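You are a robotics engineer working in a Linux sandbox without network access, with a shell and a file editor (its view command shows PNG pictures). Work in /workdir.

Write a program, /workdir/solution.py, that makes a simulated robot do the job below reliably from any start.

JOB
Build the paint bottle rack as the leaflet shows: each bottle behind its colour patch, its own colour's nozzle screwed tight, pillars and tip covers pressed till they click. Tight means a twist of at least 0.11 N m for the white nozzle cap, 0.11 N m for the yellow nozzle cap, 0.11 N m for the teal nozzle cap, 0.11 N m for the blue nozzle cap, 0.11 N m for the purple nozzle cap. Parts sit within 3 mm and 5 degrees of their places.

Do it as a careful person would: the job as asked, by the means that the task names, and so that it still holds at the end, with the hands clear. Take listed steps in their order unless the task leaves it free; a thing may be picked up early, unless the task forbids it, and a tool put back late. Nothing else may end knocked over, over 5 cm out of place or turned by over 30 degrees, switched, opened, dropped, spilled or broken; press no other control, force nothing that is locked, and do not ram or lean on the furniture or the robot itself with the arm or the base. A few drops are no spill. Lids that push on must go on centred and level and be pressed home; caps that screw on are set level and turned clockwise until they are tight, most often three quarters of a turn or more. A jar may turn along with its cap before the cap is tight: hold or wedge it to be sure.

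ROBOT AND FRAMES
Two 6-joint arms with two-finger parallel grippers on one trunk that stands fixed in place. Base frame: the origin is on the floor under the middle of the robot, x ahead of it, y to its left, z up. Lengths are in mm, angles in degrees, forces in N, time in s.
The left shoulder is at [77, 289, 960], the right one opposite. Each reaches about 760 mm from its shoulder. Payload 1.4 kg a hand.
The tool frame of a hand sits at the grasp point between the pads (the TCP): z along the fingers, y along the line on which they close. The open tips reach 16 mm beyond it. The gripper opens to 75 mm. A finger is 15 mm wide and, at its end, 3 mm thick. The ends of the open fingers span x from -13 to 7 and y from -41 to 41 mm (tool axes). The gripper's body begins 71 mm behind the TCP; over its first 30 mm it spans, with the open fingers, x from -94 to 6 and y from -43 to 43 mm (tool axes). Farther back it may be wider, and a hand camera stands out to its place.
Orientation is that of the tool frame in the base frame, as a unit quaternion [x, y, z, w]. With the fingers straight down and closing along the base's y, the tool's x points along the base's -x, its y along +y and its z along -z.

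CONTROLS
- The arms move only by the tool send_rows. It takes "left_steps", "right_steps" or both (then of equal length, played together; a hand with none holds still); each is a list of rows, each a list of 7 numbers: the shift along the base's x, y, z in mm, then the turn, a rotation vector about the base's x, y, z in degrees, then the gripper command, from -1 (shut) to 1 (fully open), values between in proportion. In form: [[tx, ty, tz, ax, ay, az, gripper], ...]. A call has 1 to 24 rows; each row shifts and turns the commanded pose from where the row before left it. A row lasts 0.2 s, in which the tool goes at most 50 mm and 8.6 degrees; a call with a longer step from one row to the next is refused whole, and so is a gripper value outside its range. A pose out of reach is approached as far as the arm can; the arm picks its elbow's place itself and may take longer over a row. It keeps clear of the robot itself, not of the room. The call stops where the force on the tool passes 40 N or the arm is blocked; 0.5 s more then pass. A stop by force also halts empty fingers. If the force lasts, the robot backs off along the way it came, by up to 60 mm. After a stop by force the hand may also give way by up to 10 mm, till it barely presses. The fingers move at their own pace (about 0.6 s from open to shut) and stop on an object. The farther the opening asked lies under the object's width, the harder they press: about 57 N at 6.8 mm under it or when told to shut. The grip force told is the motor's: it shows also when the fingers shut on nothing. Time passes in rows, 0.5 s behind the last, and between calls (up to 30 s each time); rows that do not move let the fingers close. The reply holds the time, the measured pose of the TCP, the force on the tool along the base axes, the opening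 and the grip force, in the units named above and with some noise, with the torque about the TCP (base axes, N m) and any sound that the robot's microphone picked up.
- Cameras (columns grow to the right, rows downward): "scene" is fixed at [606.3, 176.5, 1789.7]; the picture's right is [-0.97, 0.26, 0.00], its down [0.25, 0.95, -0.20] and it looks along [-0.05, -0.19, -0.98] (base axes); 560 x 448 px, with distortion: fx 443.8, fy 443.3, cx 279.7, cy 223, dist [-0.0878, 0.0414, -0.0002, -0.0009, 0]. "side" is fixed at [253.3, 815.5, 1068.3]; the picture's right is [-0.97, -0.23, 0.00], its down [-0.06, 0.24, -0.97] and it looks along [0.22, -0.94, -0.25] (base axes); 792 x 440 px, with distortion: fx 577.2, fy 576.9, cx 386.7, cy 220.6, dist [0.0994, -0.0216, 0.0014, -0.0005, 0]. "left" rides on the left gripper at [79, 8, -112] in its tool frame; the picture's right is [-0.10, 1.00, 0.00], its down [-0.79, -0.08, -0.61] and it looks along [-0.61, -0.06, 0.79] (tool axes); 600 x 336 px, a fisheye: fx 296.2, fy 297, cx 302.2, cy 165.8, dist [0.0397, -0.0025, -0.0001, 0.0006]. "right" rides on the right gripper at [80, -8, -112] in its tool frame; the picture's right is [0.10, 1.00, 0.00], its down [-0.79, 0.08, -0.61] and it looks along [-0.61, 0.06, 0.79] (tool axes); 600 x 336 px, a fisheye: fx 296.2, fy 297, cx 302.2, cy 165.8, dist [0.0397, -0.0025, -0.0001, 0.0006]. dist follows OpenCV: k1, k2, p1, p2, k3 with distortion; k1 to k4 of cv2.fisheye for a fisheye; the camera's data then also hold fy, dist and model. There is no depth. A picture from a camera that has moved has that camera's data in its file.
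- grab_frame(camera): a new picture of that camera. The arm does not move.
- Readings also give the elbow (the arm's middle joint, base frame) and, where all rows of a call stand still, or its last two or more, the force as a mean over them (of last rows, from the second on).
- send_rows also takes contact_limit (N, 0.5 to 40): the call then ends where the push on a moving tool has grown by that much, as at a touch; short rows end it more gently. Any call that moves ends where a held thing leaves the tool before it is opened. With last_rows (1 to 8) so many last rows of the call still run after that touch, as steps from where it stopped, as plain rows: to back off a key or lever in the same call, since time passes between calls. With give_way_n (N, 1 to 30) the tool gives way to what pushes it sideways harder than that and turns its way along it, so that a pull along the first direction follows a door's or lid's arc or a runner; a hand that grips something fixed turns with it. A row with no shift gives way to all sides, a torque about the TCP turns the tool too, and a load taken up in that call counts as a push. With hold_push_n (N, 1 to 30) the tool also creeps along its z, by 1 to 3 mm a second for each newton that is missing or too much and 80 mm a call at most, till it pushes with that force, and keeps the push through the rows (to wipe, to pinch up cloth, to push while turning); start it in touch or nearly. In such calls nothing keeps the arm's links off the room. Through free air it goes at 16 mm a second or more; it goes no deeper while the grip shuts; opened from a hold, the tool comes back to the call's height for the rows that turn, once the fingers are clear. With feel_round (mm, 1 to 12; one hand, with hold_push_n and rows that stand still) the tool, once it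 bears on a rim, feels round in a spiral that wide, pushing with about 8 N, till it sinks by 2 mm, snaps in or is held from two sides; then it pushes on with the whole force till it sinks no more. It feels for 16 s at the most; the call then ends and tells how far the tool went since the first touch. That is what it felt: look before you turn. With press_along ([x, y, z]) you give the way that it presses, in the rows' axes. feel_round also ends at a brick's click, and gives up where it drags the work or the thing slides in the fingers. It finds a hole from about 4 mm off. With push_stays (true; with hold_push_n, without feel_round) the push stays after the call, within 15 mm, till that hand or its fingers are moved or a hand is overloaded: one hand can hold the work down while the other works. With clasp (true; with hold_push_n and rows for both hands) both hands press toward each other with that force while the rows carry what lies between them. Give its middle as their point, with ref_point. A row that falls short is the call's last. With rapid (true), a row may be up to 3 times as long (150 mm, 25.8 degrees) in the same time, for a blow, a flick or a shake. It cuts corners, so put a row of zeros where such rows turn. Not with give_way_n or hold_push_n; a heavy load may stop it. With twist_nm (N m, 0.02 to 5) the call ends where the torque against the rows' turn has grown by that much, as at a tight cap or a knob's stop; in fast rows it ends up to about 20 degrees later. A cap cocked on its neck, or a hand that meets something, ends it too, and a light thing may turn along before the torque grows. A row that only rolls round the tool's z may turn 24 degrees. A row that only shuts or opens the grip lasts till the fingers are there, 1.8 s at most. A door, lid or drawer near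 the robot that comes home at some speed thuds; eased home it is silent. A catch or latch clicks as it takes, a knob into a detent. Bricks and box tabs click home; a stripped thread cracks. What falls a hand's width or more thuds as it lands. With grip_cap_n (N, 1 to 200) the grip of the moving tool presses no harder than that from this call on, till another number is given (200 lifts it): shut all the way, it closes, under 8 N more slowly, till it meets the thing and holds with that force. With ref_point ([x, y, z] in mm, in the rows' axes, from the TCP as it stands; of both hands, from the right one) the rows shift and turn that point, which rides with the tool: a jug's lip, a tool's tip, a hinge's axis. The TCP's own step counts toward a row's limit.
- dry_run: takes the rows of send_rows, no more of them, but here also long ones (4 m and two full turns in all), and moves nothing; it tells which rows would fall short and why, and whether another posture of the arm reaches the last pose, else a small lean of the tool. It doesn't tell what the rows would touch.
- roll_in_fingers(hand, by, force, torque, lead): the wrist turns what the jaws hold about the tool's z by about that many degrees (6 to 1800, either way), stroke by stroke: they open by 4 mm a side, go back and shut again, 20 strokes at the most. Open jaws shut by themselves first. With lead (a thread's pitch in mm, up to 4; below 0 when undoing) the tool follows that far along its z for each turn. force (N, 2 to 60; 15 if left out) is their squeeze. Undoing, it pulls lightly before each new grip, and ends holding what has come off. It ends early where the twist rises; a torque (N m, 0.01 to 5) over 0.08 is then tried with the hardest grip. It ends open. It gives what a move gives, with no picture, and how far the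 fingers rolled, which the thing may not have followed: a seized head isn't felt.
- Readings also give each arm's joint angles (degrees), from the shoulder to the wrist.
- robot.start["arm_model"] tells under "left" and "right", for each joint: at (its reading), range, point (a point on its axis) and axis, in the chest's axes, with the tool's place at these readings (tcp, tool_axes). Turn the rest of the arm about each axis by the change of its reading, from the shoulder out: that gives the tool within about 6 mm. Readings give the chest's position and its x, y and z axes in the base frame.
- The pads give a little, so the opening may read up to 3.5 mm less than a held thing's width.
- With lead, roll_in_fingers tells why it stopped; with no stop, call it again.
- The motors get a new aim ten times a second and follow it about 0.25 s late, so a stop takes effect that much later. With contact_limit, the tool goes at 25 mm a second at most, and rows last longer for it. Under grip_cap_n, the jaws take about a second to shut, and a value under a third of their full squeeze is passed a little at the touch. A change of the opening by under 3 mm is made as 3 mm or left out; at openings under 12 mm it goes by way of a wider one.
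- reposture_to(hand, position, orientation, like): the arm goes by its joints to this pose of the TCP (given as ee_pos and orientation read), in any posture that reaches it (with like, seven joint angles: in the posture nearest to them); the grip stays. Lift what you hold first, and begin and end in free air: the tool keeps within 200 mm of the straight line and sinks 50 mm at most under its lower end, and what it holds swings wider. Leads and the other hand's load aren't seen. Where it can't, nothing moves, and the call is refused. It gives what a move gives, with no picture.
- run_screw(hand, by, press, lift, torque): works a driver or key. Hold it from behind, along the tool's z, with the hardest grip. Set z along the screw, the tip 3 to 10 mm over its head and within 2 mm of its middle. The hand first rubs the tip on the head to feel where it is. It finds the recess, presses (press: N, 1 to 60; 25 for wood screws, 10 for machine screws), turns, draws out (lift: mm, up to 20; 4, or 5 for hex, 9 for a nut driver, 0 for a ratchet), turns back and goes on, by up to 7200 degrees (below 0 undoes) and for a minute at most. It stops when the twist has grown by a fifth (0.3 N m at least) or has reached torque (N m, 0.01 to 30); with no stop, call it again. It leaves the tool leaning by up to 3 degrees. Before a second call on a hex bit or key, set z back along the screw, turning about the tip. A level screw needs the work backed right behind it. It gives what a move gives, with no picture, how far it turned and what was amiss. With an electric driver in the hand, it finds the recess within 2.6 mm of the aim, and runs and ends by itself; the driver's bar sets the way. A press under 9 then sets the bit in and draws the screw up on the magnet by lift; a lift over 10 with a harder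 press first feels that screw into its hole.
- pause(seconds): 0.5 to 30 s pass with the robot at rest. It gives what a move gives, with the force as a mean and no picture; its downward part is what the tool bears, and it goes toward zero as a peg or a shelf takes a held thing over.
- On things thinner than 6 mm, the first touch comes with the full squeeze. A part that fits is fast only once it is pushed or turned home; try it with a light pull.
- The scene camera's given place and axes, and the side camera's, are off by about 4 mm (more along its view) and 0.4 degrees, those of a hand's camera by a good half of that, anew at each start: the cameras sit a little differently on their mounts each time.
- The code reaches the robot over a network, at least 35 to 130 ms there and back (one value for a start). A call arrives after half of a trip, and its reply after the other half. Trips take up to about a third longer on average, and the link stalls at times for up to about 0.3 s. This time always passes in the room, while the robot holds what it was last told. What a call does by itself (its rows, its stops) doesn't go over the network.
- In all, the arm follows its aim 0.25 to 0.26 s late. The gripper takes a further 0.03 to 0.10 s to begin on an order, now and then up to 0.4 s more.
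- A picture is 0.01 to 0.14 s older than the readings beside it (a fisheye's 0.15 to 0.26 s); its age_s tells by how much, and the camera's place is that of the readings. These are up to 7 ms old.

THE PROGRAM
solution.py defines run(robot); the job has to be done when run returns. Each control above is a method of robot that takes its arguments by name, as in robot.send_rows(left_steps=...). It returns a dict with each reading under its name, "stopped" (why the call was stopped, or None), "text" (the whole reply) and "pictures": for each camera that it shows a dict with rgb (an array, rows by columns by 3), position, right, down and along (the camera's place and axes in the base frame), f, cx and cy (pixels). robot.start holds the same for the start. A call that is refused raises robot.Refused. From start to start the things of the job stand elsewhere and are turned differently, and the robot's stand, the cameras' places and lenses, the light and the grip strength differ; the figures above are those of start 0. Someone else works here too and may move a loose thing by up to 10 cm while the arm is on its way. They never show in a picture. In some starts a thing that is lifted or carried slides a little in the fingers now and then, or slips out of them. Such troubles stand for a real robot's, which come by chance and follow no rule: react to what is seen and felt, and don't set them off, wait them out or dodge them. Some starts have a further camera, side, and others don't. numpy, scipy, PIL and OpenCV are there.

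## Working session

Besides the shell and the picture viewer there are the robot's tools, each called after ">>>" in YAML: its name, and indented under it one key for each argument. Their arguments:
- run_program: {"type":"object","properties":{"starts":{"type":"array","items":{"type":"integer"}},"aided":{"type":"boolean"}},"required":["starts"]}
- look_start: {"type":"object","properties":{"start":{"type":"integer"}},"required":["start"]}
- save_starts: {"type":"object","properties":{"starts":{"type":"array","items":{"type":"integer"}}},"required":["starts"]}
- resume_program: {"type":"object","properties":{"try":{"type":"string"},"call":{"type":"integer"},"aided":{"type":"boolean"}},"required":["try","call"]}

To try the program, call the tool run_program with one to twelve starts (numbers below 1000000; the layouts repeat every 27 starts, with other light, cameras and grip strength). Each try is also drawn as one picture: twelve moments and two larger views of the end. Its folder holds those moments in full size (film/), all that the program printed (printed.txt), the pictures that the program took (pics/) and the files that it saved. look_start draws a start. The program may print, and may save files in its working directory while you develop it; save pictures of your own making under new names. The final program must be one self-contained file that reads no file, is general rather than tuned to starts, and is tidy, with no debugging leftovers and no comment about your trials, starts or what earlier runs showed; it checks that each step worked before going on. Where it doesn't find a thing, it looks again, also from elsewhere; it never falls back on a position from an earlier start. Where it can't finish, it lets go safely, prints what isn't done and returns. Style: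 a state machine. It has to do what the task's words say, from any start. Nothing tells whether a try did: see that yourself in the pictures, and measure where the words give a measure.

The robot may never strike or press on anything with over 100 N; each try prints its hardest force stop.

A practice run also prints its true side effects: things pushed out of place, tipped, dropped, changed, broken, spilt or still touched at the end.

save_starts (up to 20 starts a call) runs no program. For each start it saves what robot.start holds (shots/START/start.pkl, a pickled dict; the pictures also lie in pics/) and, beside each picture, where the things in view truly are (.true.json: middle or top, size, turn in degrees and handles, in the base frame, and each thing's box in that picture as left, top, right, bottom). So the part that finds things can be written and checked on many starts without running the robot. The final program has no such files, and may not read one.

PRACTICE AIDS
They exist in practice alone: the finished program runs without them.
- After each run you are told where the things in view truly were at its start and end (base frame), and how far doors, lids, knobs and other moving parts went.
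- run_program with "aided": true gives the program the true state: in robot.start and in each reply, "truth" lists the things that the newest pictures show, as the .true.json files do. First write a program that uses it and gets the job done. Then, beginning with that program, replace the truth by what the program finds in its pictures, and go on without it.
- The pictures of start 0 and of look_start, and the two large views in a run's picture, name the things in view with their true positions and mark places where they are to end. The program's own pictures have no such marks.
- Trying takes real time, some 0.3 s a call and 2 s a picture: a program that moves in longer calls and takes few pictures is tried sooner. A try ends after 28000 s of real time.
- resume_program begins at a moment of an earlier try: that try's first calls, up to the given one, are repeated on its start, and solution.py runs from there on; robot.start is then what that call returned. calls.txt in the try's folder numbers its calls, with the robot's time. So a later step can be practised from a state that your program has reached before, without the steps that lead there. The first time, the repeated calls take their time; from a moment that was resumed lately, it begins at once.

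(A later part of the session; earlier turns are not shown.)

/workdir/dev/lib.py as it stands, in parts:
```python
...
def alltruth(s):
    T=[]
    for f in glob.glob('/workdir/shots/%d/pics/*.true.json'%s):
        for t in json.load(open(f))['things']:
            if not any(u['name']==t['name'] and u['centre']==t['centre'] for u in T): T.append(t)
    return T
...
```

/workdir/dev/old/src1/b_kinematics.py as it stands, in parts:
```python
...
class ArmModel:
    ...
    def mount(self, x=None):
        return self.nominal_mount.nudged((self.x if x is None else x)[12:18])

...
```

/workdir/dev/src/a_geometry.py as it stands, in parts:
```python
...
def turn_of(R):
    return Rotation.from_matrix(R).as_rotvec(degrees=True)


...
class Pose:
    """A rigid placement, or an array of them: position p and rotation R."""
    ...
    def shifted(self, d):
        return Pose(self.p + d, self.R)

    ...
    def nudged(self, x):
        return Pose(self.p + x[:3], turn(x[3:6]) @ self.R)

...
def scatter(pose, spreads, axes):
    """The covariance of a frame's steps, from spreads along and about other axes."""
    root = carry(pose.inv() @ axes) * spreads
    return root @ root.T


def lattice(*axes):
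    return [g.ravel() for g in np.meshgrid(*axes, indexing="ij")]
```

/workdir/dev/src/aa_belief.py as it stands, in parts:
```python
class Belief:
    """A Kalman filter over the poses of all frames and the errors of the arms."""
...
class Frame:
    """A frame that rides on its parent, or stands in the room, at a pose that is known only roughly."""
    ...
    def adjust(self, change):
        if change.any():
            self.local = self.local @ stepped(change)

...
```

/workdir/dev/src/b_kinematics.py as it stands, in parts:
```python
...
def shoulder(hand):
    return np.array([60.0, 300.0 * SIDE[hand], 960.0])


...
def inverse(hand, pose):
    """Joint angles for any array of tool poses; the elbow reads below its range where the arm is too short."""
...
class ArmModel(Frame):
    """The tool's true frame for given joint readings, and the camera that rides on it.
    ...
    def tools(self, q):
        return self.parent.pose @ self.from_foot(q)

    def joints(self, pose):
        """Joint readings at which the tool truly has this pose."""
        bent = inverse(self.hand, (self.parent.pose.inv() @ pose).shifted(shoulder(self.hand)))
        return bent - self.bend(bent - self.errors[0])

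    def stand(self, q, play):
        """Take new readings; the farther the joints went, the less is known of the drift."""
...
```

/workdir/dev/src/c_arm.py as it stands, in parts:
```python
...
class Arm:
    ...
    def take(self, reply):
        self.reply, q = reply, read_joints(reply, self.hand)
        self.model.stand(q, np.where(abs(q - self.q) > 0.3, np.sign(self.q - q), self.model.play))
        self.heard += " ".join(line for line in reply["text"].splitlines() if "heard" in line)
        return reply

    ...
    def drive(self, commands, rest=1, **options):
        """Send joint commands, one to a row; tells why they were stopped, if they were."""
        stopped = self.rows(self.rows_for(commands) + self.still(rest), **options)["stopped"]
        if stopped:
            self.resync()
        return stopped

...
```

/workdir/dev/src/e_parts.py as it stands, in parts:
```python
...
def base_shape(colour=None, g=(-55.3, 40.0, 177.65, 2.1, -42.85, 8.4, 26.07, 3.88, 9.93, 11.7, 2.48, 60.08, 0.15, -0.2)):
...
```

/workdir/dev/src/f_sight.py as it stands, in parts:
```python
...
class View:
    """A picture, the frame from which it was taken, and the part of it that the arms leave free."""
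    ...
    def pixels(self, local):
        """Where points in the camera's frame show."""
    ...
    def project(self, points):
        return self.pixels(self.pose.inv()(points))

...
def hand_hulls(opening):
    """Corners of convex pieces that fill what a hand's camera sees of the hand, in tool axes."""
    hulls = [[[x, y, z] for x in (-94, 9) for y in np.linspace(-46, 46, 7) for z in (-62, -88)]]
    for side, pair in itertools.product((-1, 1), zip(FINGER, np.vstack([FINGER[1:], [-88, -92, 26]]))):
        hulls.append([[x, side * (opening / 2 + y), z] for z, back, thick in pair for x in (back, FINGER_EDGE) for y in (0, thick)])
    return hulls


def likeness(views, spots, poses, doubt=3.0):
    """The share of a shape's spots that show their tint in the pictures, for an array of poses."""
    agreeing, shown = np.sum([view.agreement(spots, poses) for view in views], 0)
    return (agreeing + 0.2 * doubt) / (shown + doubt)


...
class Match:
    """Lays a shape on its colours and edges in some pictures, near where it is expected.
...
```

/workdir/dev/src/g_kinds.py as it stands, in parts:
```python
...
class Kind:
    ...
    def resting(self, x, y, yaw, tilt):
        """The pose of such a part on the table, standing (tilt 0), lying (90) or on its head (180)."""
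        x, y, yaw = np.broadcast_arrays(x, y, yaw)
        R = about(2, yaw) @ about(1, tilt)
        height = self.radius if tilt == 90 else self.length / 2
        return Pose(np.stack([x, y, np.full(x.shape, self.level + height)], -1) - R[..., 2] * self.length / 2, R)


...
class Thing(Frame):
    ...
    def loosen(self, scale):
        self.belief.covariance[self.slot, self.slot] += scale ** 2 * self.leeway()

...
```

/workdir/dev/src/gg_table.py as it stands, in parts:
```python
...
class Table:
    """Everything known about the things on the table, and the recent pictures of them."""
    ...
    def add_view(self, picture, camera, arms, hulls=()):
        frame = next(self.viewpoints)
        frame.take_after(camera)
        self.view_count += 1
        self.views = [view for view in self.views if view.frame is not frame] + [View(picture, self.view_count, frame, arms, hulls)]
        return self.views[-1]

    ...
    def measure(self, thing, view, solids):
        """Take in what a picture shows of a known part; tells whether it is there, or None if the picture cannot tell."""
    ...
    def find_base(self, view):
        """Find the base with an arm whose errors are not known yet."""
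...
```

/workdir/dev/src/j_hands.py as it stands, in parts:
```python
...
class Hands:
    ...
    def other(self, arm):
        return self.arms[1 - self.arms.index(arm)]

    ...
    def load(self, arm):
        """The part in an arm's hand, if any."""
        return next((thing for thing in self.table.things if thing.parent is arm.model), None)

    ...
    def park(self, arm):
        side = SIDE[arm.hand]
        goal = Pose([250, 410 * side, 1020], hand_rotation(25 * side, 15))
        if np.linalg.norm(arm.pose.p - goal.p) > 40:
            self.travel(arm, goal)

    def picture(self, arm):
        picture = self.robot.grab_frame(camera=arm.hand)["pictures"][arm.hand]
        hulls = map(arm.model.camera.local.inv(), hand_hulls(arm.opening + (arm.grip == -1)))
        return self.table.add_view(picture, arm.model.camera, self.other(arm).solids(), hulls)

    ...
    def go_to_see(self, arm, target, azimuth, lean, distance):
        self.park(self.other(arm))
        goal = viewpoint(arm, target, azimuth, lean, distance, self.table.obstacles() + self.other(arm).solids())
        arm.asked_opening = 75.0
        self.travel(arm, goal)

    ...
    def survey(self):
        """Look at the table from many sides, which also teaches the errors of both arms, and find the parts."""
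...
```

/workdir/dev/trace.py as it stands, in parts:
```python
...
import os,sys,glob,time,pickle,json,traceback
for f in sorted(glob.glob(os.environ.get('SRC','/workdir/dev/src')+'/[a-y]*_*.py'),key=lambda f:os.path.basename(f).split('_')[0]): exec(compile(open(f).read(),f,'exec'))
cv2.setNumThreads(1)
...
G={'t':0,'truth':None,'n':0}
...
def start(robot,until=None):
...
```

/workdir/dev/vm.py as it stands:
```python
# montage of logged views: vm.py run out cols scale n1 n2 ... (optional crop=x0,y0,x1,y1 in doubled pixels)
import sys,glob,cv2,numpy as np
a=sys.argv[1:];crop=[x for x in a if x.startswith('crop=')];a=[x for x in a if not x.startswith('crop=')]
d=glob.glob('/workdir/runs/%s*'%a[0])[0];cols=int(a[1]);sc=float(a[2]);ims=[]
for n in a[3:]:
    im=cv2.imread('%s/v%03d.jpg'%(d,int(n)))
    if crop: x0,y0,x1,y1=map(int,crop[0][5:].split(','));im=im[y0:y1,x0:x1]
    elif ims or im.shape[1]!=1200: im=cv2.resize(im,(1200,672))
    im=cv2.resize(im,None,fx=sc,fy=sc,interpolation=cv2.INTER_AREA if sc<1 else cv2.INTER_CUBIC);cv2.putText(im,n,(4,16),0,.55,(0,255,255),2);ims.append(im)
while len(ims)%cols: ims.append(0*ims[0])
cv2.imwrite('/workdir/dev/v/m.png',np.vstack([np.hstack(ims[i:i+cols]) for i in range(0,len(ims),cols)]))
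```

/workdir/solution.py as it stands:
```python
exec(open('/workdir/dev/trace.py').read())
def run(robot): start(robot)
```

```bash
cd /workdir; cat > /tmp/a.py <<'E'
import sys;sys.path.insert(0,"/workdir/dev");from lib import *
fs=sorted([f for f in glob.glob('runs/028_start0/pics/*.json') if not os.path.basename(f).startswith('000') and 'true' not in f],key=lambda f:int(os.path.basename(f).split('_')[0]))
sh=base_shape()
for n in (10,11,12,16,170,172,174,176,177,180):
    j=json.load(open(fs[n-1]));hand=fs[n-1].split('_')[-1][:-5];j['rgb']=cv2.imread(fs[n-1][:-4]+'png')[...,::-1]
    B=Belief();m=ArmModel(B,hand);cam=Pose(j['position'],Rotation.from_matrix(np.transpose([j['right'],j['down'],j['along']])).as_matrix());tool=cam@m.mount.inv()
    v=View(j,n,Frame(B,cam),[],map(m.mount.inv(),hand_hulls(75)))
    poses=BASE.resting(*lattice(range(500,700,5),range(-100,120,6),range(-10,11,4)),0)
    pose=poses[likeness([v],sh.spots,poses,8).argmax()]
    for k in range(3):
        M=Match([v],sh,pose,scatter(pose,np.array([6,6,20,3,3,2])/(1+k),pose),[]);pose=M.pose
    print(n,inverse(hand,tool).round(),pose.p,turn_of(pose.R),M.count,M.expected)
E
OMP_NUM_THREADS=1 python /tmp/a.py
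```

```text
10 [32. 18. 85. 62. 93. 12.] [628.32 -19.   749.12] [-2.15 -8.8   1.89] 153 226
11 [  9.  26.  81.  61.  80. -55.] [618.2   -2.67 745.74] [-3.13 -2.76 -0.1 ] 207 301
12 [ 37.  11. 121.   9.  96.  10.] [640.84 -24.96 752.96] [-0.69 -6.74  5.65] 139 298
16 [ 45.  22.  89.  52. 108.  58.] [616.15  -1.37 755.21] [-2.32 -6.27  3.88] 211 313
170 [11. 42. 79. 60. 89. 26.] [604.28  10.45 750.22] [-0.89 -2.72  0.34] 201 319
172 [14. 53. 50. 76. 88. 26.] [608.24  10.64 744.92] [-2.45 -0.08  0.36] 198 343
174 [-4. 53. 58. 68. 89. 25.] [603.92  25.21 745.41] [ 0.72 -2.22  1.04] 88 164
176 [35. 62. 33. 76. 91. 28.] [643.21 -19.15 743.48] [-2.21  2.23  5.07] 104 217
177 [ 47.  44.  75.  61.  91. -19.] [585.46   0.77 748.56] [-3.74 -0.2   0.13] 124 188
180 [ 34.  54.  59.  36. 107.  32.] [663.45   4.33 738.02] [-0.98  0.74 -2.54] 79 359
```

```bash
cd /workdir; cat > /tmp/a.py <<'E'
import sys;sys.path.insert(0,"/workdir/dev");from lib import *
fs=sorted([f for f in glob.glob('runs/028_start0/pics/*.json') if not os.path.basename(f).startswith('000') and 'true' not in f],key=lambda f:int(os.path.basename(f).split('_')[0]))
B=Belief();T=Table(B);A={h:ArmModel(B,h) for h in SIDE};ims=[]
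for n in list(range(1,17))+list(range(18,22))+[170,172,174,176,177,178]:
    j=json.load(open(fs[n-1]));hand=fs[n-1].split('_')[-1][:-5];j['rgb']=cv2.imread(fs[n-1][:-4]+'png')[...,::-1]
    m=A[hand];cam=Pose(j['position'],Rotation.from_matrix(np.transpose([j['right'],j['down'],j['along']])).as_matrix());tool=cam@m.mount.inv()
    m.stand(inverse(hand,tool),np.zeros(6))
    v=T.add_view(j,m.camera,[],map(m.camera.local.inv(),hand_hulls(75)))
    if n==1: T.find_base(v)
    if n==170: T.base.loosen(4)
    p=T.base.pose;T.base.loosen(.2)
    if n>=174: ims.append(picture(v,shapes=[(T.base.shape,T.base.pose)],sc=1))
    r=T.measure(T.base,v,[]);print(n,r,p.to(T.base.pose))
print(A['left'].errors[0])
cv2.imwrite('dev/v/m.png',np.vstack([np.hstack(ims[:2]),np.hstack(ims[2:])]))
E
OMP_NUM_THREADS=1 python /tmp/a.py | tail -8
```

```text
21 True [-0.65  0.26  0.    0.02  0.01  0.04]
170 True [-1.8  -1.28 -0.    0.   -0.   -0.07]
172 True [0.97 1.05 0.   0.01 0.02 0.35]
174 None [0. 0. 0. 0. 0. 0.]
176 False [0. 0. 0. 0. 0. 0.]
177 True [-9.62  2.92 -0.    0.04 -0.05 -0.7 ]
178 None [0. 0. 0. 0. 0. 0.]
[-0.17  0.19  0.18  4.87 -0.4  -1.01]
```

View /workdir/dev/v/m.png

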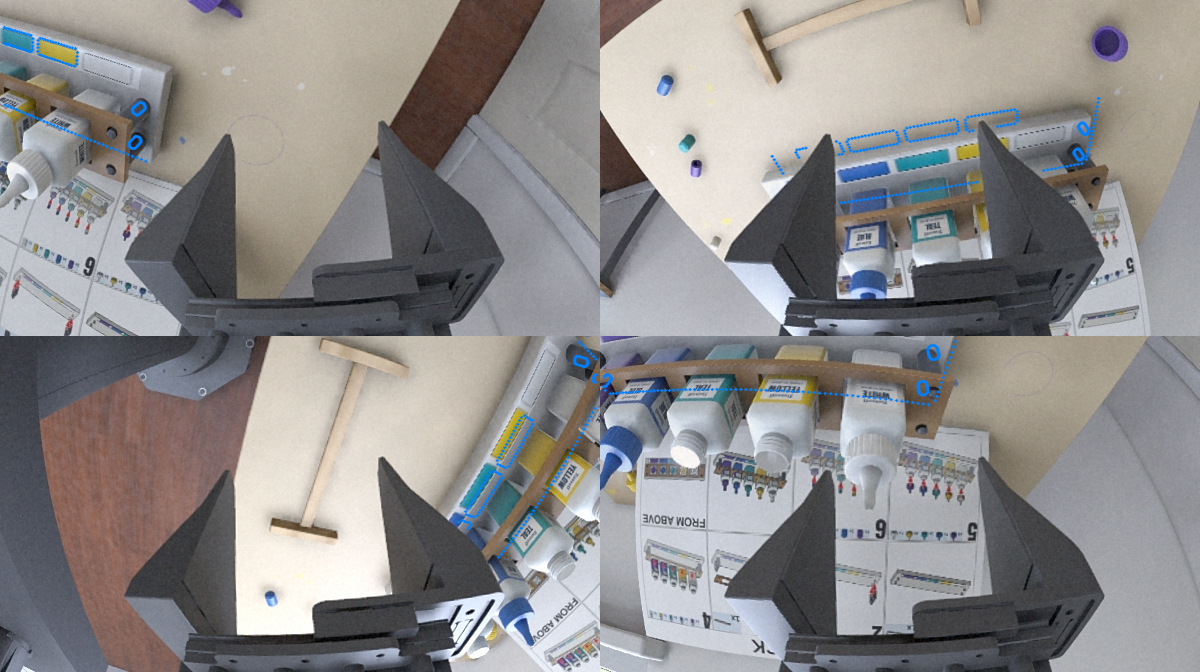

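```bash
cd /workdir; cat >> /tmp/a.py <<'E'
print('----')
T.base.adjust(np.r_[9.62,-2.92,0,0,0,.7]);bp=T.base.pose;print(bp.p)
block=[box(-29,29,-174,174,0,110).at(bp)]
for v in T.views[-5:]:
    pose=bp;best=None
    for dx,dy in itertools.product(range(-60,61,20),repeat=2):
        p=bp.shifted([dx,dy,0]);M=Match([v],T.base.shape,p,scatter(p,[10,10,10,2,2,2],p),block)
        if best is None or M.count>best.count: best=M
    for k in range(2): p=best.pose;best=Match([v],T.base.shape,p,scatter(p,[5,5,5,2,2,2],p),block)
    cam=bp@best.pose.inv()@v.pose;m=A['left'];q0=m.joints(v.pose@m.camera.local.inv())
    print(v.number,best.count,best.expected,v.pose.to(cam),q0.round(),m.joints(cam@m.camera.local.inv())-q0)
E
OMP_NUM_THREADS=1 python /tmp/a.py | tail -6
```

```text
[576.52  26.52 742.62]
22 151 152 [-4.64 -0.25 -2.04  0.06 -1.16 -0.01] [14. 53. 50. 76. 88. 26.] [ 0.19 -2.34  4.12 -2.91  0.3   0.21]
23 78 134 [ -5.86 -26.3  -19.34   0.03  -3.54  -0.06] [-4. 53. 58. 69. 89. 25.] [ 3.17 -3.59  9.33 -9.41 -0.35  3.1 ]
24 41 289 [57.7  -2.26 -3.11 -0.13 -0.77  0.64] [35. 62. 33. 76. 91. 28.] [ -3.22  11.42 -19.84   7.66   0.14  -2.6 ]
25 83 93 [ -3.5   10.07 -14.28  -2.13  -3.63  -1.26] [ 47.  44.  75.  61.  91. -19.] [-0.11 -3.94  8.52 -8.71  1.21 -1.29]
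26 20 78 [  3.25 -62.19   1.94   1.43   2.18  -0.77] [ 18.  50.  54.  55. 101.  32.] [  6.69  18.64 -35.59  20.61   1.99   5.69]
```

```bash
cd /workdir; cat >> /tmp/a.py <<'E'
print('----')
from scipy.optimize import least_squares
v=T.views[-3];d=bp.p-[585,23,742.6]
P=np.vstack([bp([[-42.85,-60,0],[-42.85,0,0],[-42.85,120,0]]),np.array([[392,-212,727],[462,-229,730],[498,-243,727],[444,207,735]])+d])
uv=np.array([[263,172],[323,160],[440,138],[65,85],[86,142],[96,168],[510,43]])
print((v.project(P)-uv).round().tolist())
r=least_squares(lambda x:(v.pixels(v.pose.nudged(x).inv()(P))-uv)[:6].ravel(),np.zeros(6));cam=v.pose.nudged(r.x);q0=m.joints(v.pose@m.camera.local.inv())
print(r.x,r.fun.round(1),m.joints(cam@m.camera.local.inv())-q0)
E
OMP_NUM_THREADS=1 python /tmp/a.py | tail -2; python - <<'E'
import cv2
a=cv2.imread('/workdir/runs/028_start0/pics/1159_left.png');print(a.shape)
E
```

```text
[[10.0, -32.0], [8.0, -31.0], [9.0, -28.0], [11.0, -36.0], [9.0, -33.0], [8.0, -33.0], [1.0, -34.0]]
[-15.58   7.14 -14.18   2.17   1.5   -0.58] [ 0.9  0.7 -0.8  0.9 -0.1 -0.9 -0.5 -0.8  0.3  0.8  0.4 -0.8] [ 0.59 -5.58 14.72 -6.64  0.94 -0.05]
(336, 600, 3)
```

```bash
cd /workdir; cat >> /tmp/a.py <<'E'
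for js in ([1],[2],[3],[0,1],[0,2],[0,3],[3,4],[0,3,4],[0,1,2,3]):
    def f(x):
        q=q0.copy();q[js]+=x
        return (v.pixels((m.tools(q)@m.camera.local).inv()(P))-uv)[:6].ravel()
    r=least_squares(f,np.zeros(len(js)));print(js,r.x,np.sqrt((r.fun**2).mean()).round(2))
E
OMP_NUM_THREADS=1 python /tmp/a.py | tail -9; python - <<'E'
import pickle
s=pickle.load(open('/workdir/shots/0/start.pkl','rb'))
for j in s['arm_model']['left']['joints'] if 'joints' in s['arm_model']['left'] else [s['arm_model']['left']]: print(j)
E
```

```text
[1] [3.71] 6.28
[2] [4.37] 1.83
[3] [5.7] 5.44
[0, 1] [0.22 3.68] 6.1
[0, 2] [0.15 4.35] 1.54
[0, 3] [0.13 5.67] 5.38
[3, 4] [5.69 0.06] 5.44
[0, 3, 4] [0.67 5.43 1.03] 5.06
[0, 1, 2, 3] [ 0.16  2.51 -1.14  3.82] 1.33
{'at': [33.76, 19.54, 0.0, 82.48, 77.37, 89.39, 32.84], 'range': [[-148.0, 173.0], [-88.0, 118.0], [0.0, 0.0], [2.0, 175.0], [-88.0, 88.0], [2.0, 178.0], [-118.0, 118.0]], 'point': [[60.0, 300.0, -40.9], [76.6, 288.9, 0.0], [76.6, 288.9, 0.0], [150.0, 239.8, 248.8], [359.6, 99.7, 256.5], [393.1, 77.3, 182.9], [360.4, 98.7, 147.2]], 'axis': [[0.0, 0.0, -1.0], [0.5557, 0.8314, 0.0], [0.0, 0.0, 0.0], [0.5557, 0.8314, 0.0], [0.5557, 0.8314, 0.0], [0.8313, -0.5557, 0.0107], [-0.003, 0.0148, 0.9999]], 'slides': [False, False, False, False, False, False, False], 'tcp': [316.8, 97.5, 16.1], 'tool_axes': [[-0.9999, 0.0161, -0.0032], [0.0161, 0.9998, -0.0148], [0.003, -0.0148, -0.9999]]}
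```

```bash
cd /workdir; python dev/vm.py 028 4 0.9 crop=420,130,780,450 25 26 27 28 165 166 167 168 42 43 20 21
```

```text
(no output)
```

View /workdir/dev/v/m.png

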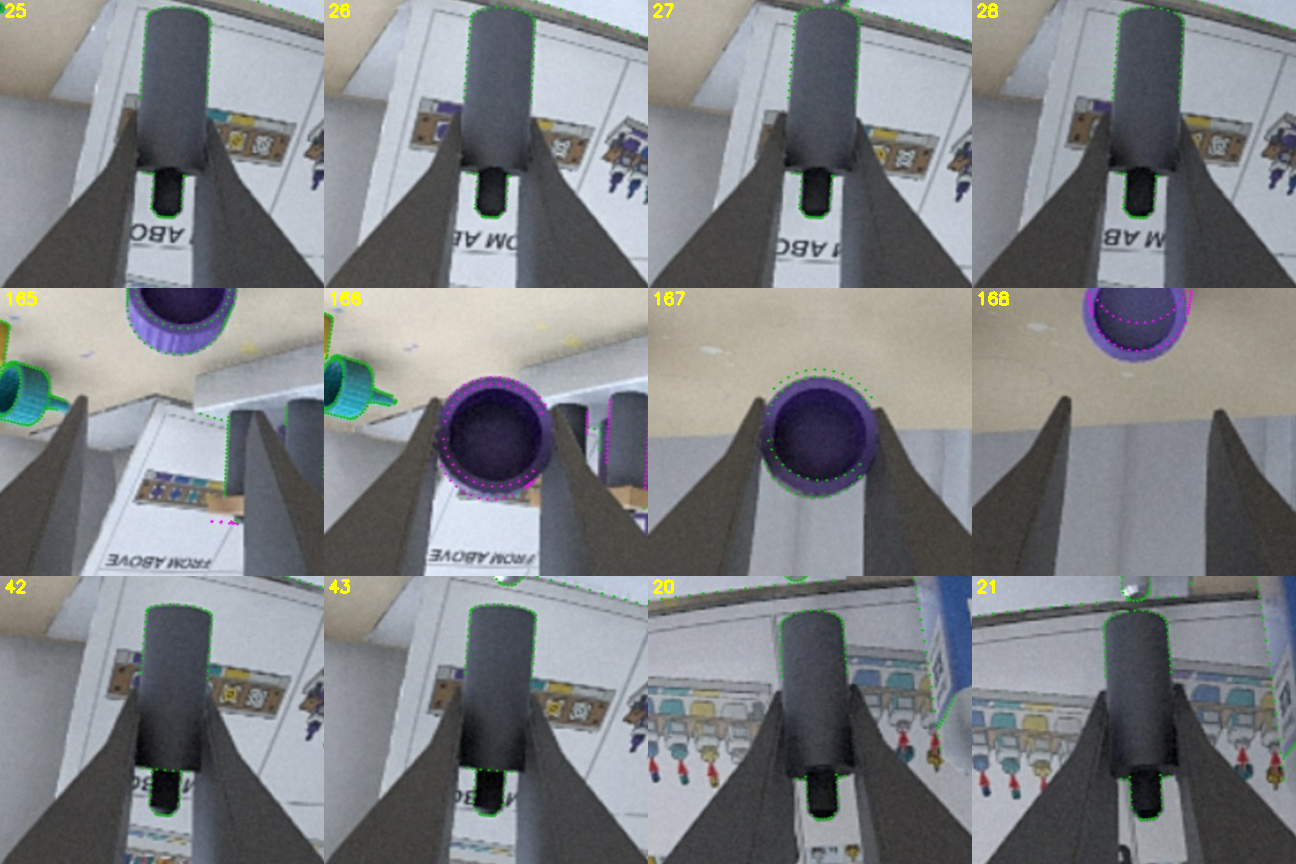

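```bash
cd /workdir; ls -l --time-style=full-iso runs/028_start0/v001.jpg runs/028_start0/v165.jpg runs/028_start0/log.txt | cut -c30-; awk '$1>=641 && $1<=880' runs/028_start0/log.txt | cut -c1-170 | sed 's/  */ /g; s/observe //'
```

```text
83 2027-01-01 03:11:32.423732491 +0000 runs/028_start0/log.txt
97 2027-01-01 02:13:59.470868168 +0000 runs/028_start0/v001.jpg
11 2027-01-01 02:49:58.868074158 +0000 runs/028_start0/v165.jpg
 641 #87 seen 10 bas:210/212 [-0. 0.3 0.5] pil:55/73 [ 0. 0.1 -0.2] 0.1s
 641 check_seat [ 0. 0.1 -0.2 0.1 0.1]
 641 plan_leg deck left 2/29 0/29 hold9 last=True cost 11 to [585. 23. 784.] 0.1s
 641 TAKE deck cpu 103
 650 #88 seen 18 bas:144/144 [0.2 0. 0.4] dec:196/229 [-0.2 -0.2 -0.2] 0.3s
 652 line_up True [-3.2 3.2 -9.9 0.5 0.4 0. ]
 654 lower [-0.1 0.4 -1.5 -0.3 -0.4 -0. ]
 655 set_opening 0 -> 16.5 56.8N
 657 #89 seen 16 bas:136/139 [-0. -0.1 0.3] dec:159/215 [-0.5 -0.2 0.4] pil:L48/70 0.2s
 657 FIT deck cpu 104
 660 #90 seen 10 bas:125/131 [ 1.3 -0.8 1. ] dec:158/215 [-0.1 -0. 0. ] pil:L45/68 0.2s
 671 line_up False [-3.2 -0.1 -6.3 0.5 0.8 -0.2]
 672 #91 seen 9 bas:130/134 [ 0.8 -0.6 1. ] dec:159/215 [-0. -0. -0.] 0.1s
 674 line_up True [-1.5 0.7 -4.9 0.6 0.5 0. ]
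 676 lower [0.4 0.5 0. 0.4 0.1 0. ]
 678 push 2.5 [ 1.9 -0.6 -3.4 0.1 -0.5 0. ] F[0.5 0. 2.3]
 680 #92 seen 9 bas:135/139 [-1. -0.6 -0.8] dec:155/215 [-0. -0. 0.] 0.1s
 683 line_up True [-2.8 1.6 -8.7 0.6 0.4 0. ]
 684 #93 seen 10 bas:130/131 [-0.3 0.3 -0.5] dec:155/215 [ 0. -0. 0.] 0.2s
 684 line_up True [-2.8 1.8 -9.6 0.6 0.4 0.1]
 686 lower [-1.3 0.4 -2.1 0.3 -0.1 -0.1]
 687 push 2.5 [ 1. 0.3 0.6 -0. -0.4 0. ] F[ 2.3 -0.8 1.8]
 689 push 2 [ 0.8 -0. -1.8 -0. -0.4 0. ] F[-0.2 0.6 1.6]
 690 push 4 [ 0.8 -0.1 1.7 -0.1 -0.3 0.1] F[ 4.5 -2.2 5.5]
 692 set_opening 26 -> 26.4 0.0N
 694 #94 seen 10 bas:98/100 [ 1.2 -0.6 0.4] dec:151/196 [-0.7 0.9 0. ] 0.2s
 694 check_seat [-0.2 0.2 -0.4 0.1 -0. ]
 694 plan_leg white bottle left 6/44 0/44 hold96 last=True cost 9 to [585. 143. 743.] 0.2s
 694 TAKE white bottle cpu 105
 698 #95 seen 15 bas:207/215 [ 0.5 1.4 -0.5] wbot:48/68 [-0. 0.6 0.1] 0.2s
 700 line_up True [-5. 2. -9.4 -0.1 1. -0.2]
 702 lower [-0.2 0.5 0.6 -0.6 -0.7 -0.1]
 704 set_opening 0 -> 38.6 27.0N
 705 #96 seen 10 bas:211/214 [-0.6 -0.9 0. ] wbot:47/76 [ 1.1 -0.1 0.4] 0.2s
 705 FIT white bottle cpu 106
 709 #97 seen 6 bas:30/33 [ 0.8 -0.1 0.6] bbot:L70/79 wbot:? L47/75 0.2s
 714 line_up True [-1.7 0.6 -5.6 0.4 -0.1 0.1]
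 715 #98 seen 4 wbot:38/58 [-0.6 0.2 0.1] 0.1s
 716 line_up True [-1.6 1. -4.8 -0. -0.3 -0.1]
 718 lower [-0.3 0.1 1.2 -0.1 -0.8 -0.2]
 719 push 2.5 [-0.9 -0. -4.6 -0.2 -0. -0.1] F[ 1.7 -1.4 5.8]
 722 #99 seen 4 wbot:L46/58 [ 2.2 -0.4 0.5] 0.1s
 729 line_up True [-1.4 1. -4.8 -0.1 1.3 -0.1]
 729 #100 seen 4 wbot:40/58 [-0.2 0.1 -0. ] 0.1s
 739 line_up False [-0.1 1.3 -3.7 -0.3 1. 0. ]
 741 lower [ 1.6 1.9 1. -0.4 0.5 0.1]
 743 push 2.5 [ 2.4 0.1 -3.5 -0.4 0.1 0. ] F[-2.5 0.4 3.2]
 745 #101 seen 5 wbot:40/58 [-0.2 0.2 0. ] 0.2s
 756 line_up False [-1.9 0.7 -8.2 -0.4 0.8 -0.3]
 757 #102 seen 4 wbot:47/58 [-0.1 0. -0. ] 0.1s
 758 line_up True [-3. 1.6 -8.8 -0.3 0.9 -0.2]
 760 lower [-0.2 0.3 1.3 -0.6 -0.1 -0.3]
 761 push 2.5 [ 0.2 -0.5 -5. -0.5 -0.2 -0.3] F[ 1.2 -0.9 5.2]
 763 #103 seen 5 wbot:39/58 [-0. 0.1 -0. ] 0.1s
 768 line_up True [-2.3 1.3 -7.9 -0.1 0.3 -0.1]
 769 #104 seen 5 wbot:40/58 [-0.1 0.1 -0. ] 0.1s
 779 line_up False [-1.3 1. -7.6 -0.5 0.1 -0.2]
 781 lower [ 1.3 -0.2 1.7 -0.8 -0.8 -0.2]
 782 push 2.5 [ 6.4 -3. 2.8 -0.9 -1.5 -0.2] F[ 0.8 -0.2 2.2]
 786 push 2 [ 3.8 -0.8 -0.4 -0.4 -0.8 -0.1] F[ 1.3 -0.3 2.2]
 787 set_opening 49 -> 48.8 0.1N
 790 #105 seen 6 wbot:40/52 [-0.1 -0.2 -0.3] 0.1s
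 790 check_seat [-0.1 -0.1 -0.3 -0. -0.5]
 790 plan_leg yellow bottle left 6/45 0/44 hold96 last=True cost 9 to [585. 82. 743.] 0.1s
 790 TAKE yellow bottle cpu 108
 793 #106 seen 8 bas:137/139 [ 0.2 1.8 -1.1] ybot:51/73 [-0.6 0.3 -0. ] 0.2s
 795 line_up True [ -3.7 1.1 -10.1 0.1 1. -0.1]
 797 lower [-0.2 0.3 -0.4 -0.1 -0.2 -0. ]
 798 set_opening 0 -> 38.6 27.5N
 800 #107 seen 4 bas:127/127 [0.2 0.2 0.1] ybot:? L46/93 0.2s
 800 FIT yellow bottle cpu 109
 804 #108 seen 8 ybot:L58/75 [ 0. 0.4 -0.4] 0.1s
 815 line_up False [-2.7 1.4 -9.2 -0.1 0.3 -0.2]
 816 #109 seen 8 ybot:56/75 [ 0.1 -0.1 -0. ] 0.1s
 816 line_up True [-2.9 1.5 -8.8 -0. 0.3 -0.2]
 818 lower [ 0.1 -0.4 3.7 -0.6 -0.8 -0.2]
 819 push 2.5 [ 1.1 -1.2 2.7 -0.4 -0.5 -0.2] F[ 3.6 -1.6 1. ]
 822 push 2 [-1.9 0.9 -6.2 0.3 0.6 -0.2] F[ 2. -1.3 2.1]
 824 push 4 [-0.8 1.1 -2.1 0.2 0.3 -0.1] F[ 2.4 -0.7 3. ]
 826 push 7 [ 0.5 0.3 5.3 0.3 -0.3 -0. ] F[ 3.3 -0.7 3.2]
 827 set_opening 49 -> 48.8 0.0N
 830 #110 seen 8 ybot:49/65 [-0.1 0.5 -0.2] 0.1s
 830 check_seat [ 0. 0.5 -0.1 -0.5 -0.6]
 830 plan_leg teal bottle left 19/37 0/37 hold92 last=True cost 9 to [585. 23. 743.] 0.2s
 830 TAKE teal bottle cpu 110
 833 #111 seen 9 bas:103/105 [0.8 0.7 0.3] tbot:59/78 [-0.3 0.1 -0. ] 0.1s
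 836 line_up True [-5. 0.2 -8.5 -0.5 1. 0.2]
 838 lower [-0.8 0.1 1.3 -0.7 -0.5 0.2]
 839 set_opening 0 -> 38.9 27.5N
 841 #112 seen 8 bas:94/95 [-0.1 0.1 -0.2] tbot:L68/100 [ 1. -0.3 0.3] 0.2s
 841 FIT teal bottle cpu 111
 846 #113 seen 11 bas:? L14/27 dec:L87/110 tbot:? L38/98 0.3s
 857 line_up False [-3.2 2. -5.2 0.5 0.4 -0. ]
 858 #114 seen 13 bas:15/15 [-0.3 0.1 -0.2] tbot:76/102 [ 0. 0.1 -0. ] 0.2s
 868 line_up False [-2.4 1.9 -4.9 0.3 0.4 0.1]
 870 lower [-0.6 0.6 3.1 0.1 -0.1 0. ]
 871 push 2.5 [ 2.2 -0.9 6.9 -0.3 -0.5 0. ] F[ 3.9 -2.2 1.1]
 875 push 2 [ 1.7 -1.5 -0.5 -0.1 -0.2 -0.1] F[-2.5 1.6 0.9]
 876 set_opening 49 -> 48.8 0.1N
 879 #115 seen 13 bas:14/15 [-0.1 0. -0. ] tbot:51/67 [-0.7 0.7 0.1] 0.2s
 879 check_seat [-0.7 0.4 0. -0.7 -0.8]
 879 plan_leg blue bottle left 0/45 0/44 hold96 last=True cost 10 to [584. -37. 742.] 0.1s
 879 TAKE blue bottle cpu 112
```

```bash
cd /workdir; grep -l feel_round dev/*.py dev/old/* runs/*/solution.py 2>/dev/null | head; ls shots | tr '\n' ' '; cat > /tmp/a.py <<'E'
import sys;sys.path.insert(0,"/workdir/dev");from lib import *
print(alltruth(0)[-2])
for s in range(27):
    out=[]
    for t in alltruth(s):
        c=np.array(t['centre']);d=min(np.linalg.norm((c-shoulder(h))[:2]) for h in SIDE)
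        if d>670: out.append('%s %.0f (%.0f,%.0f,%.0f) t%s'%(t['name'].replace('nozzle ','').replace('tip ',''),d,*c,t.get('turn_deg',t.get('turn'))))
    if out: print(s,'; '.join(out))
E
OMP_NUM_THREADS=1 python /tmp/a.py
```

```text
runs/012_start0/solution.py
0 1 10 1000 11 12 13 14 15 16 17 18 19 2 20 21 22 23 24 25 26 27 28 3 4 5 54 6 7 8 9 {'name': 'teal nozzle cap', 'centre': [695.0, -210.0, 735.0], 'size': [31.0, 31.0, 43.0], 'yaw': 81.0, 'tilt': 90, 'foot_top_z': [720.0, 751.0], 'box': [283, 236, 302, 254]}
0 yellow cap 721 (777,-221,735) tNone
7 yellow cap 679 (738,-337,735) tNone
10 white cap 691 (747,-222,735) tNone
11 blue square bottle 681 (728,167,774) tNone
17 yellow cap 680 (739,-265,735) tNone
22 white cap 693 (749,-377,735) tNone
23 yellow cover 676 (732,-229,729) tNone; teal cap 728 (785,-234,735) tNone
26 yellow cap 719 (775,-225,735) tNone
```

```bash
cd /workdir; cat > dev/record.py <<'E'
# records every call and reply (pictures without pixels: these lie in pics/), and a snapshot of the sources
import pickle,shutil,glob,os
def _bare(r):
    r=dict(r)
    if 'pictures' in r: r['pictures']={k:{a:b for a,b in v.items() if a!='rgb'} for k,v in r['pictures'].items()}
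    return r
class Recorder:
    def __init__(s,robot):
        s.robot,s.Refused,s.start,s.n=robot,robot.Refused,robot.start,0
        s.f=open('record.pkl','wb');s.put('start',{},_bare(s.start))
        open('src.py','w').write('\n\n'.join(open(f).read() for f in sorted(glob.glob(os.environ.get('SRC','/workdir/dev/src')+'/[a-y]*_*.py'),key=lambda f:os.path.basename(f).split('_')[0])))
    def put(s,*a): pickle.dump(a,s.f);s.f.flush()
    def __getattr__(s,name):
        def call(**k):
            try: r=getattr(s.robot,name)(**k)
            except s.Refused as e: s.put(name,k,str(e));raise
            s.put(name,k,_bare(r));return r
        return call
E
cat > solution.py <<'E'
exec(open('/workdir/dev/trace.py').read())
exec(open('/workdir/dev/record.py').read())
def run(robot):
    sys.stdout=open('log.txt','w',1)
    robot=Recorder(robot);J=G['job']=Job(robot);H=J.hands;T=J.table
    T.search_all=lambda:None;H.look_over_table=lambda:None
    for h in SURVEY: SURVEY[h]=SURVEY[h][:4]
    H.survey();rng=np.random.default_rng(0);out=[]
    for arm in H.arms:
        s=SIDE[arm.hand];H.park(H.other(arm))
        for k in range(2):
            H.go_to_see(arm,T.base.pose.p+[-30,s*(100,-20)[k],0],-s*(0,15)[k],(15,25)[k],270)
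            q0=arm.q
            for i in range(36):
                way=rng.choice([-1,0,0,1],6) if i%3 else np.sign(q0-arm.q)
                need=way*np.exp(rng.uniform(np.log(.1),np.log(2),6))
                if i%9==8: way=need=np.zeros(6)
                before=arm.q;arm.drive([arm.aim(arm.q+need,way)],rest=i%2);q1=arm.q;F=arm.reply
                arm.take(robot.pause(seconds=.5))
                v=H.picture(arm);p=T.base.pose
                for _ in range(2): m=Match([v],T.base.shape,p,scatter(p,[2,2,2,.5,.5,.5],p),[]);p0=p;p=m.pose
                out.append(dict(hand=arm.hand,k=k,i=i,before=before,q1=q1,q=arm.q,command=arm.command,way=way,need=need,local=(v.pose.inv()@p0).__dict__,information=m.information,pull=m.pull,count=m.count,tool=arm.pose.__dict__,cam=v.pose.__dict__))
                pickle.dump(out,open('steps.pkl','wb'))
E
```

```text
(no output)
```

>>> run_program:
  starts: [1,2,3]

```text
start 1: the program ran to its end; ended at 380 s after 458 calls; force stops 0; side effects: none; picture: runs/029_start1/film.png
truly, at the start (base frame, mm): rack deck middle [279.0, -17.0, 738.0], turned -91.0 degrees; white square bottle middle [269.0, 293.0, 774.0], turned -124.0 degrees; yellow square bottle middle [360.0, 334.0, 774.0], turned -119.0 degrees; teal square bottle middle [287.0, 365.0, 774.0], turned -70.0 degrees; blue square bottle middle [568.0, 347.0, 774.0], turned -67.0 degrees; purple square bottle middle [449.0, 396.0, 774.0], turned -153.0 degrees; rack pillar middle [367.0, 177.0, 729.0], turned -175.0 degrees; rack pillar middle [366.0, 118.0, 729.0], turned 33.0 degrees; rack pillar middle [373.0, -25.0, 729.0], turned 20.0 degrees; rack pillar middle [384.0, -114.0, 729.0], turned 105.0 degrees; white nozzle cap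 middle [549.0, -288.0, 735.0], turned -132.0 degrees; white tip cover middle [547.0, -206.0, 727.0], turned -74.0 degrees; yellow nozzle cap middle [491.0, -161.0, 735.0], turned -90.0 degrees; yellow tip cover middle [587.0, -169.0, 729.0], turned -89.0 degrees; teal nozzle cap middle [717.0, -187.0, 735.0], turned 9.0 degrees; teal tip cover middle [344.0, -117.0, 729.0], turned -76.0 degrees
truly, at the end (base frame, mm): rack deck middle [279.0, -17.0, 738.0], turned -91.0 degrees; white square bottle middle [269.0, 293.0, 774.0], turned -124.0 degrees; yellow square bottle middle [360.0, 334.0, 774.0], turned -119.0 degrees; teal square bottle middle [287.0, 365.0, 774.0], turned -70.0 degrees; blue square bottle middle [568.0, 347.0, 774.0], turned -67.0 degrees; purple square bottle middle [449.0, 396.0, 774.0], turned -153.0 degrees; rack pillar middle [367.0, 177.0, 729.0], turned -175.0 degrees; rack pillar middle [366.0, 118.0, 729.0], turned 33.0 degrees; rack pillar middle [373.0, -25.0, 729.0], turned 20.0 degrees; rack pillar middle [384.0, -114.0, 729.0], turned 105.0 degrees; white nozzle cap middle [549.0, -288.0, 735.0], turned -132.0 degrees; white tip cover middle [547.0, -206.0, 727.0], turned -74.0 degrees; yellow nozzle cap middle [491.0, -161.0, 735.0], turned -90.0 degrees; yellow tip cover middle [587.0, -169.0, 729.0], turned -89.0 degrees; teal nozzle cap middle [717.0, -187.0, 735.0], turned 9.0 degrees; teal tip cover middle [344.0, -117.0, 729.0], turned -76.0 degrees

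start 2: the program ran to its end; ended at 355 s after 458 calls; force stops 0; side effects: none; picture: runs/029_start2/film.png
truly, at the start (base frame, mm): rack deck middle [443.0, 11.0, 738.0], turned -91.0 degrees; white square bottle middle [447.0, 251.0, 774.0], turned 137.0 degrees; yellow square bottle middle [543.0, 232.0, 774.0], turned -84.0 degrees; teal square bottle middle [433.0, 356.0, 774.0], turned -102.0 degrees; blue square bottle middle [662.0, 313.0, 774.0], turned -86.0 degrees; purple square bottle middle [582.0, 308.0, 774.0], turned -149.0 degrees; rack pillar middle [524.0, 110.0, 747.0], turned -86.0 degrees; rack pillar middle [529.0, 48.0, 747.0], turned -73.0 degrees; rack pillar middle [532.0, -5.0, 729.0], turned 41.0 degrees; rack pillar middle [520.0, -88.0, 729.0], turned 102.0 degrees; white nozzle cap middle [547.0, -238.0, 735.0], turned 9.0 degrees; white tip cover middle [474.0, -209.0, 729.0], turned -56.0 degrees; yellow nozzle cap middle [525.0, -181.0, 735.0], turned 1.0 degrees; yellow tip cover middle [623.0, -203.0, 729.0], turned -58.0 degrees; teal nozzle cap middle [620.0, -334.0, 735.0], turned -130.0 degrees; teal tip cover middle [498.0, -258.0, 729.0], turned -88.0 degrees
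truly, at the end (base frame, mm): rack deck middle [443.0, 11.0, 738.0], turned -91.0 degrees; white square bottle middle [447.0, 251.0, 774.0], turned 137.0 degrees; yellow square bottle middle [543.0, 232.0, 774.0], turned -84.0 degrees; teal square bottle middle [433.0, 356.0, 774.0], turned -102.0 degrees; blue square bottle middle [662.0, 313.0, 774.0], turned -86.0 degrees; purple square bottle middle [582.0, 308.0, 774.0], turned -149.0 degrees; rack pillar middle [524.0, 110.0, 747.0], turned -86.0 degrees; rack pillar middle [529.0, 48.0, 747.0], turned -73.0 degrees; rack pillar middle [532.0, -5.0, 729.0], turned 41.0 degrees; rack pillar middle [520.0, -88.0, 729.0], turned 102.0 degrees; white nozzle cap middle [547.0, -238.0, 735.0], turned 9.0 degrees; white tip cover middle [474.0, -209.0, 729.0], turned -56.0 degrees; yellow nozzle cap middle [525.0, -181.0, 735.0], turned 1.0 degrees; yellow tip cover middle [623.0, -203.0, 729.0], turned -58.0 degrees; teal nozzle cap middle [620.0, -334.0, 735.0], turned -130.0 degrees; teal tip cover middle [498.0, -258.0, 729.0], turned -88.0 degrees

start 3: the program ran to its end; ended at 349 s after 458 calls; force stops 0; side effects: none; picture: runs/029_start3/film.png
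truly, at the start (base frame, mm): rack deck middle [334.0, 34.0, 738.0], turned -88.0 degrees; white square bottle middle [339.0, 258.0, 774.0], turned -84.0 degrees; yellow square bottle middle [438.0, 275.0, 774.0], turned 79.0 degrees; teal square bottle middle [332.0, 354.0, 774.0], turned -88.0 degrees; blue square bottle middle [597.0, 302.0, 774.0], turned -112.0 degrees; purple square bottle middle [473.0, 351.0, 774.0], turned -120.0 degrees; rack pillar middle [516.0, 242.0, 729.0], turned 18.0 degrees; rack pillar middle [422.0, 138.0, 729.0], turned 140.0 degrees; rack pillar middle [417.0, 28.0, 729.0], turned -107.0 degrees; rack pillar middle [437.0, -86.0, 729.0], turned -165.0 degrees; white nozzle cap middle [300.0, -220.0, 735.0], turned 176.0 degrees; white tip cover middle [561.0, -229.0, 729.0], turned -58.0 degrees; yellow nozzle cap middle [362.0, -198.0, 735.0], turned 180.0 degrees; yellow tip cover middle [574.0, -324.0, 729.0], turned -113.0 degrees; teal nozzle cap middle [435.0, -143.0, 735.0], turned -13.0 degrees; teal tip cover middle [369.0, -274.0, 729.0], turned -122.0 degrees
truly, at the end (base frame, mm): rack deck middle [334.0, 34.0, 738.0], turned -88.0 degrees; white square bottle middle [339.0, 258.0, 774.0], turned -84.0 degrees; yellow square bottle middle [438.0, 275.0, 774.0], turned 79.0 degrees; teal square bottle middle [332.0, 354.0, 774.0], turned -88.0 degrees; blue square bottle middle [597.0, 302.0, 774.0], turned -112.0 degrees; purple square bottle middle [473.0, 351.0, 774.0], turned -120.0 degrees; rack pillar middle [516.0, 242.0, 729.0], turned 18.0 degrees; rack pillar middle [422.0, 138.0, 729.0], turned 140.0 degrees; rack pillar middle [417.0, 28.0, 729.0], turned -107.0 degrees; rack pillar middle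 [437.0, -86.0, 729.0], turned -165.0 degrees; white nozzle cap middle [300.0, -220.0, 735.0], turned 176.0 degrees; white tip cover middle [561.0, -229.0, 729.0], turned -58.0 degrees; yellow nozzle cap middle [362.0, -198.0, 735.0], turned 180.0 degrees; yellow tip cover middle [574.0, -324.0, 729.0], turned -113.0 degrees; teal nozzle cap middle [435.0, -143.0, 735.0], turned -13.0 degrees; teal tip cover middle [369.0, -274.0, 729.0], turned -122.0 degrees
```

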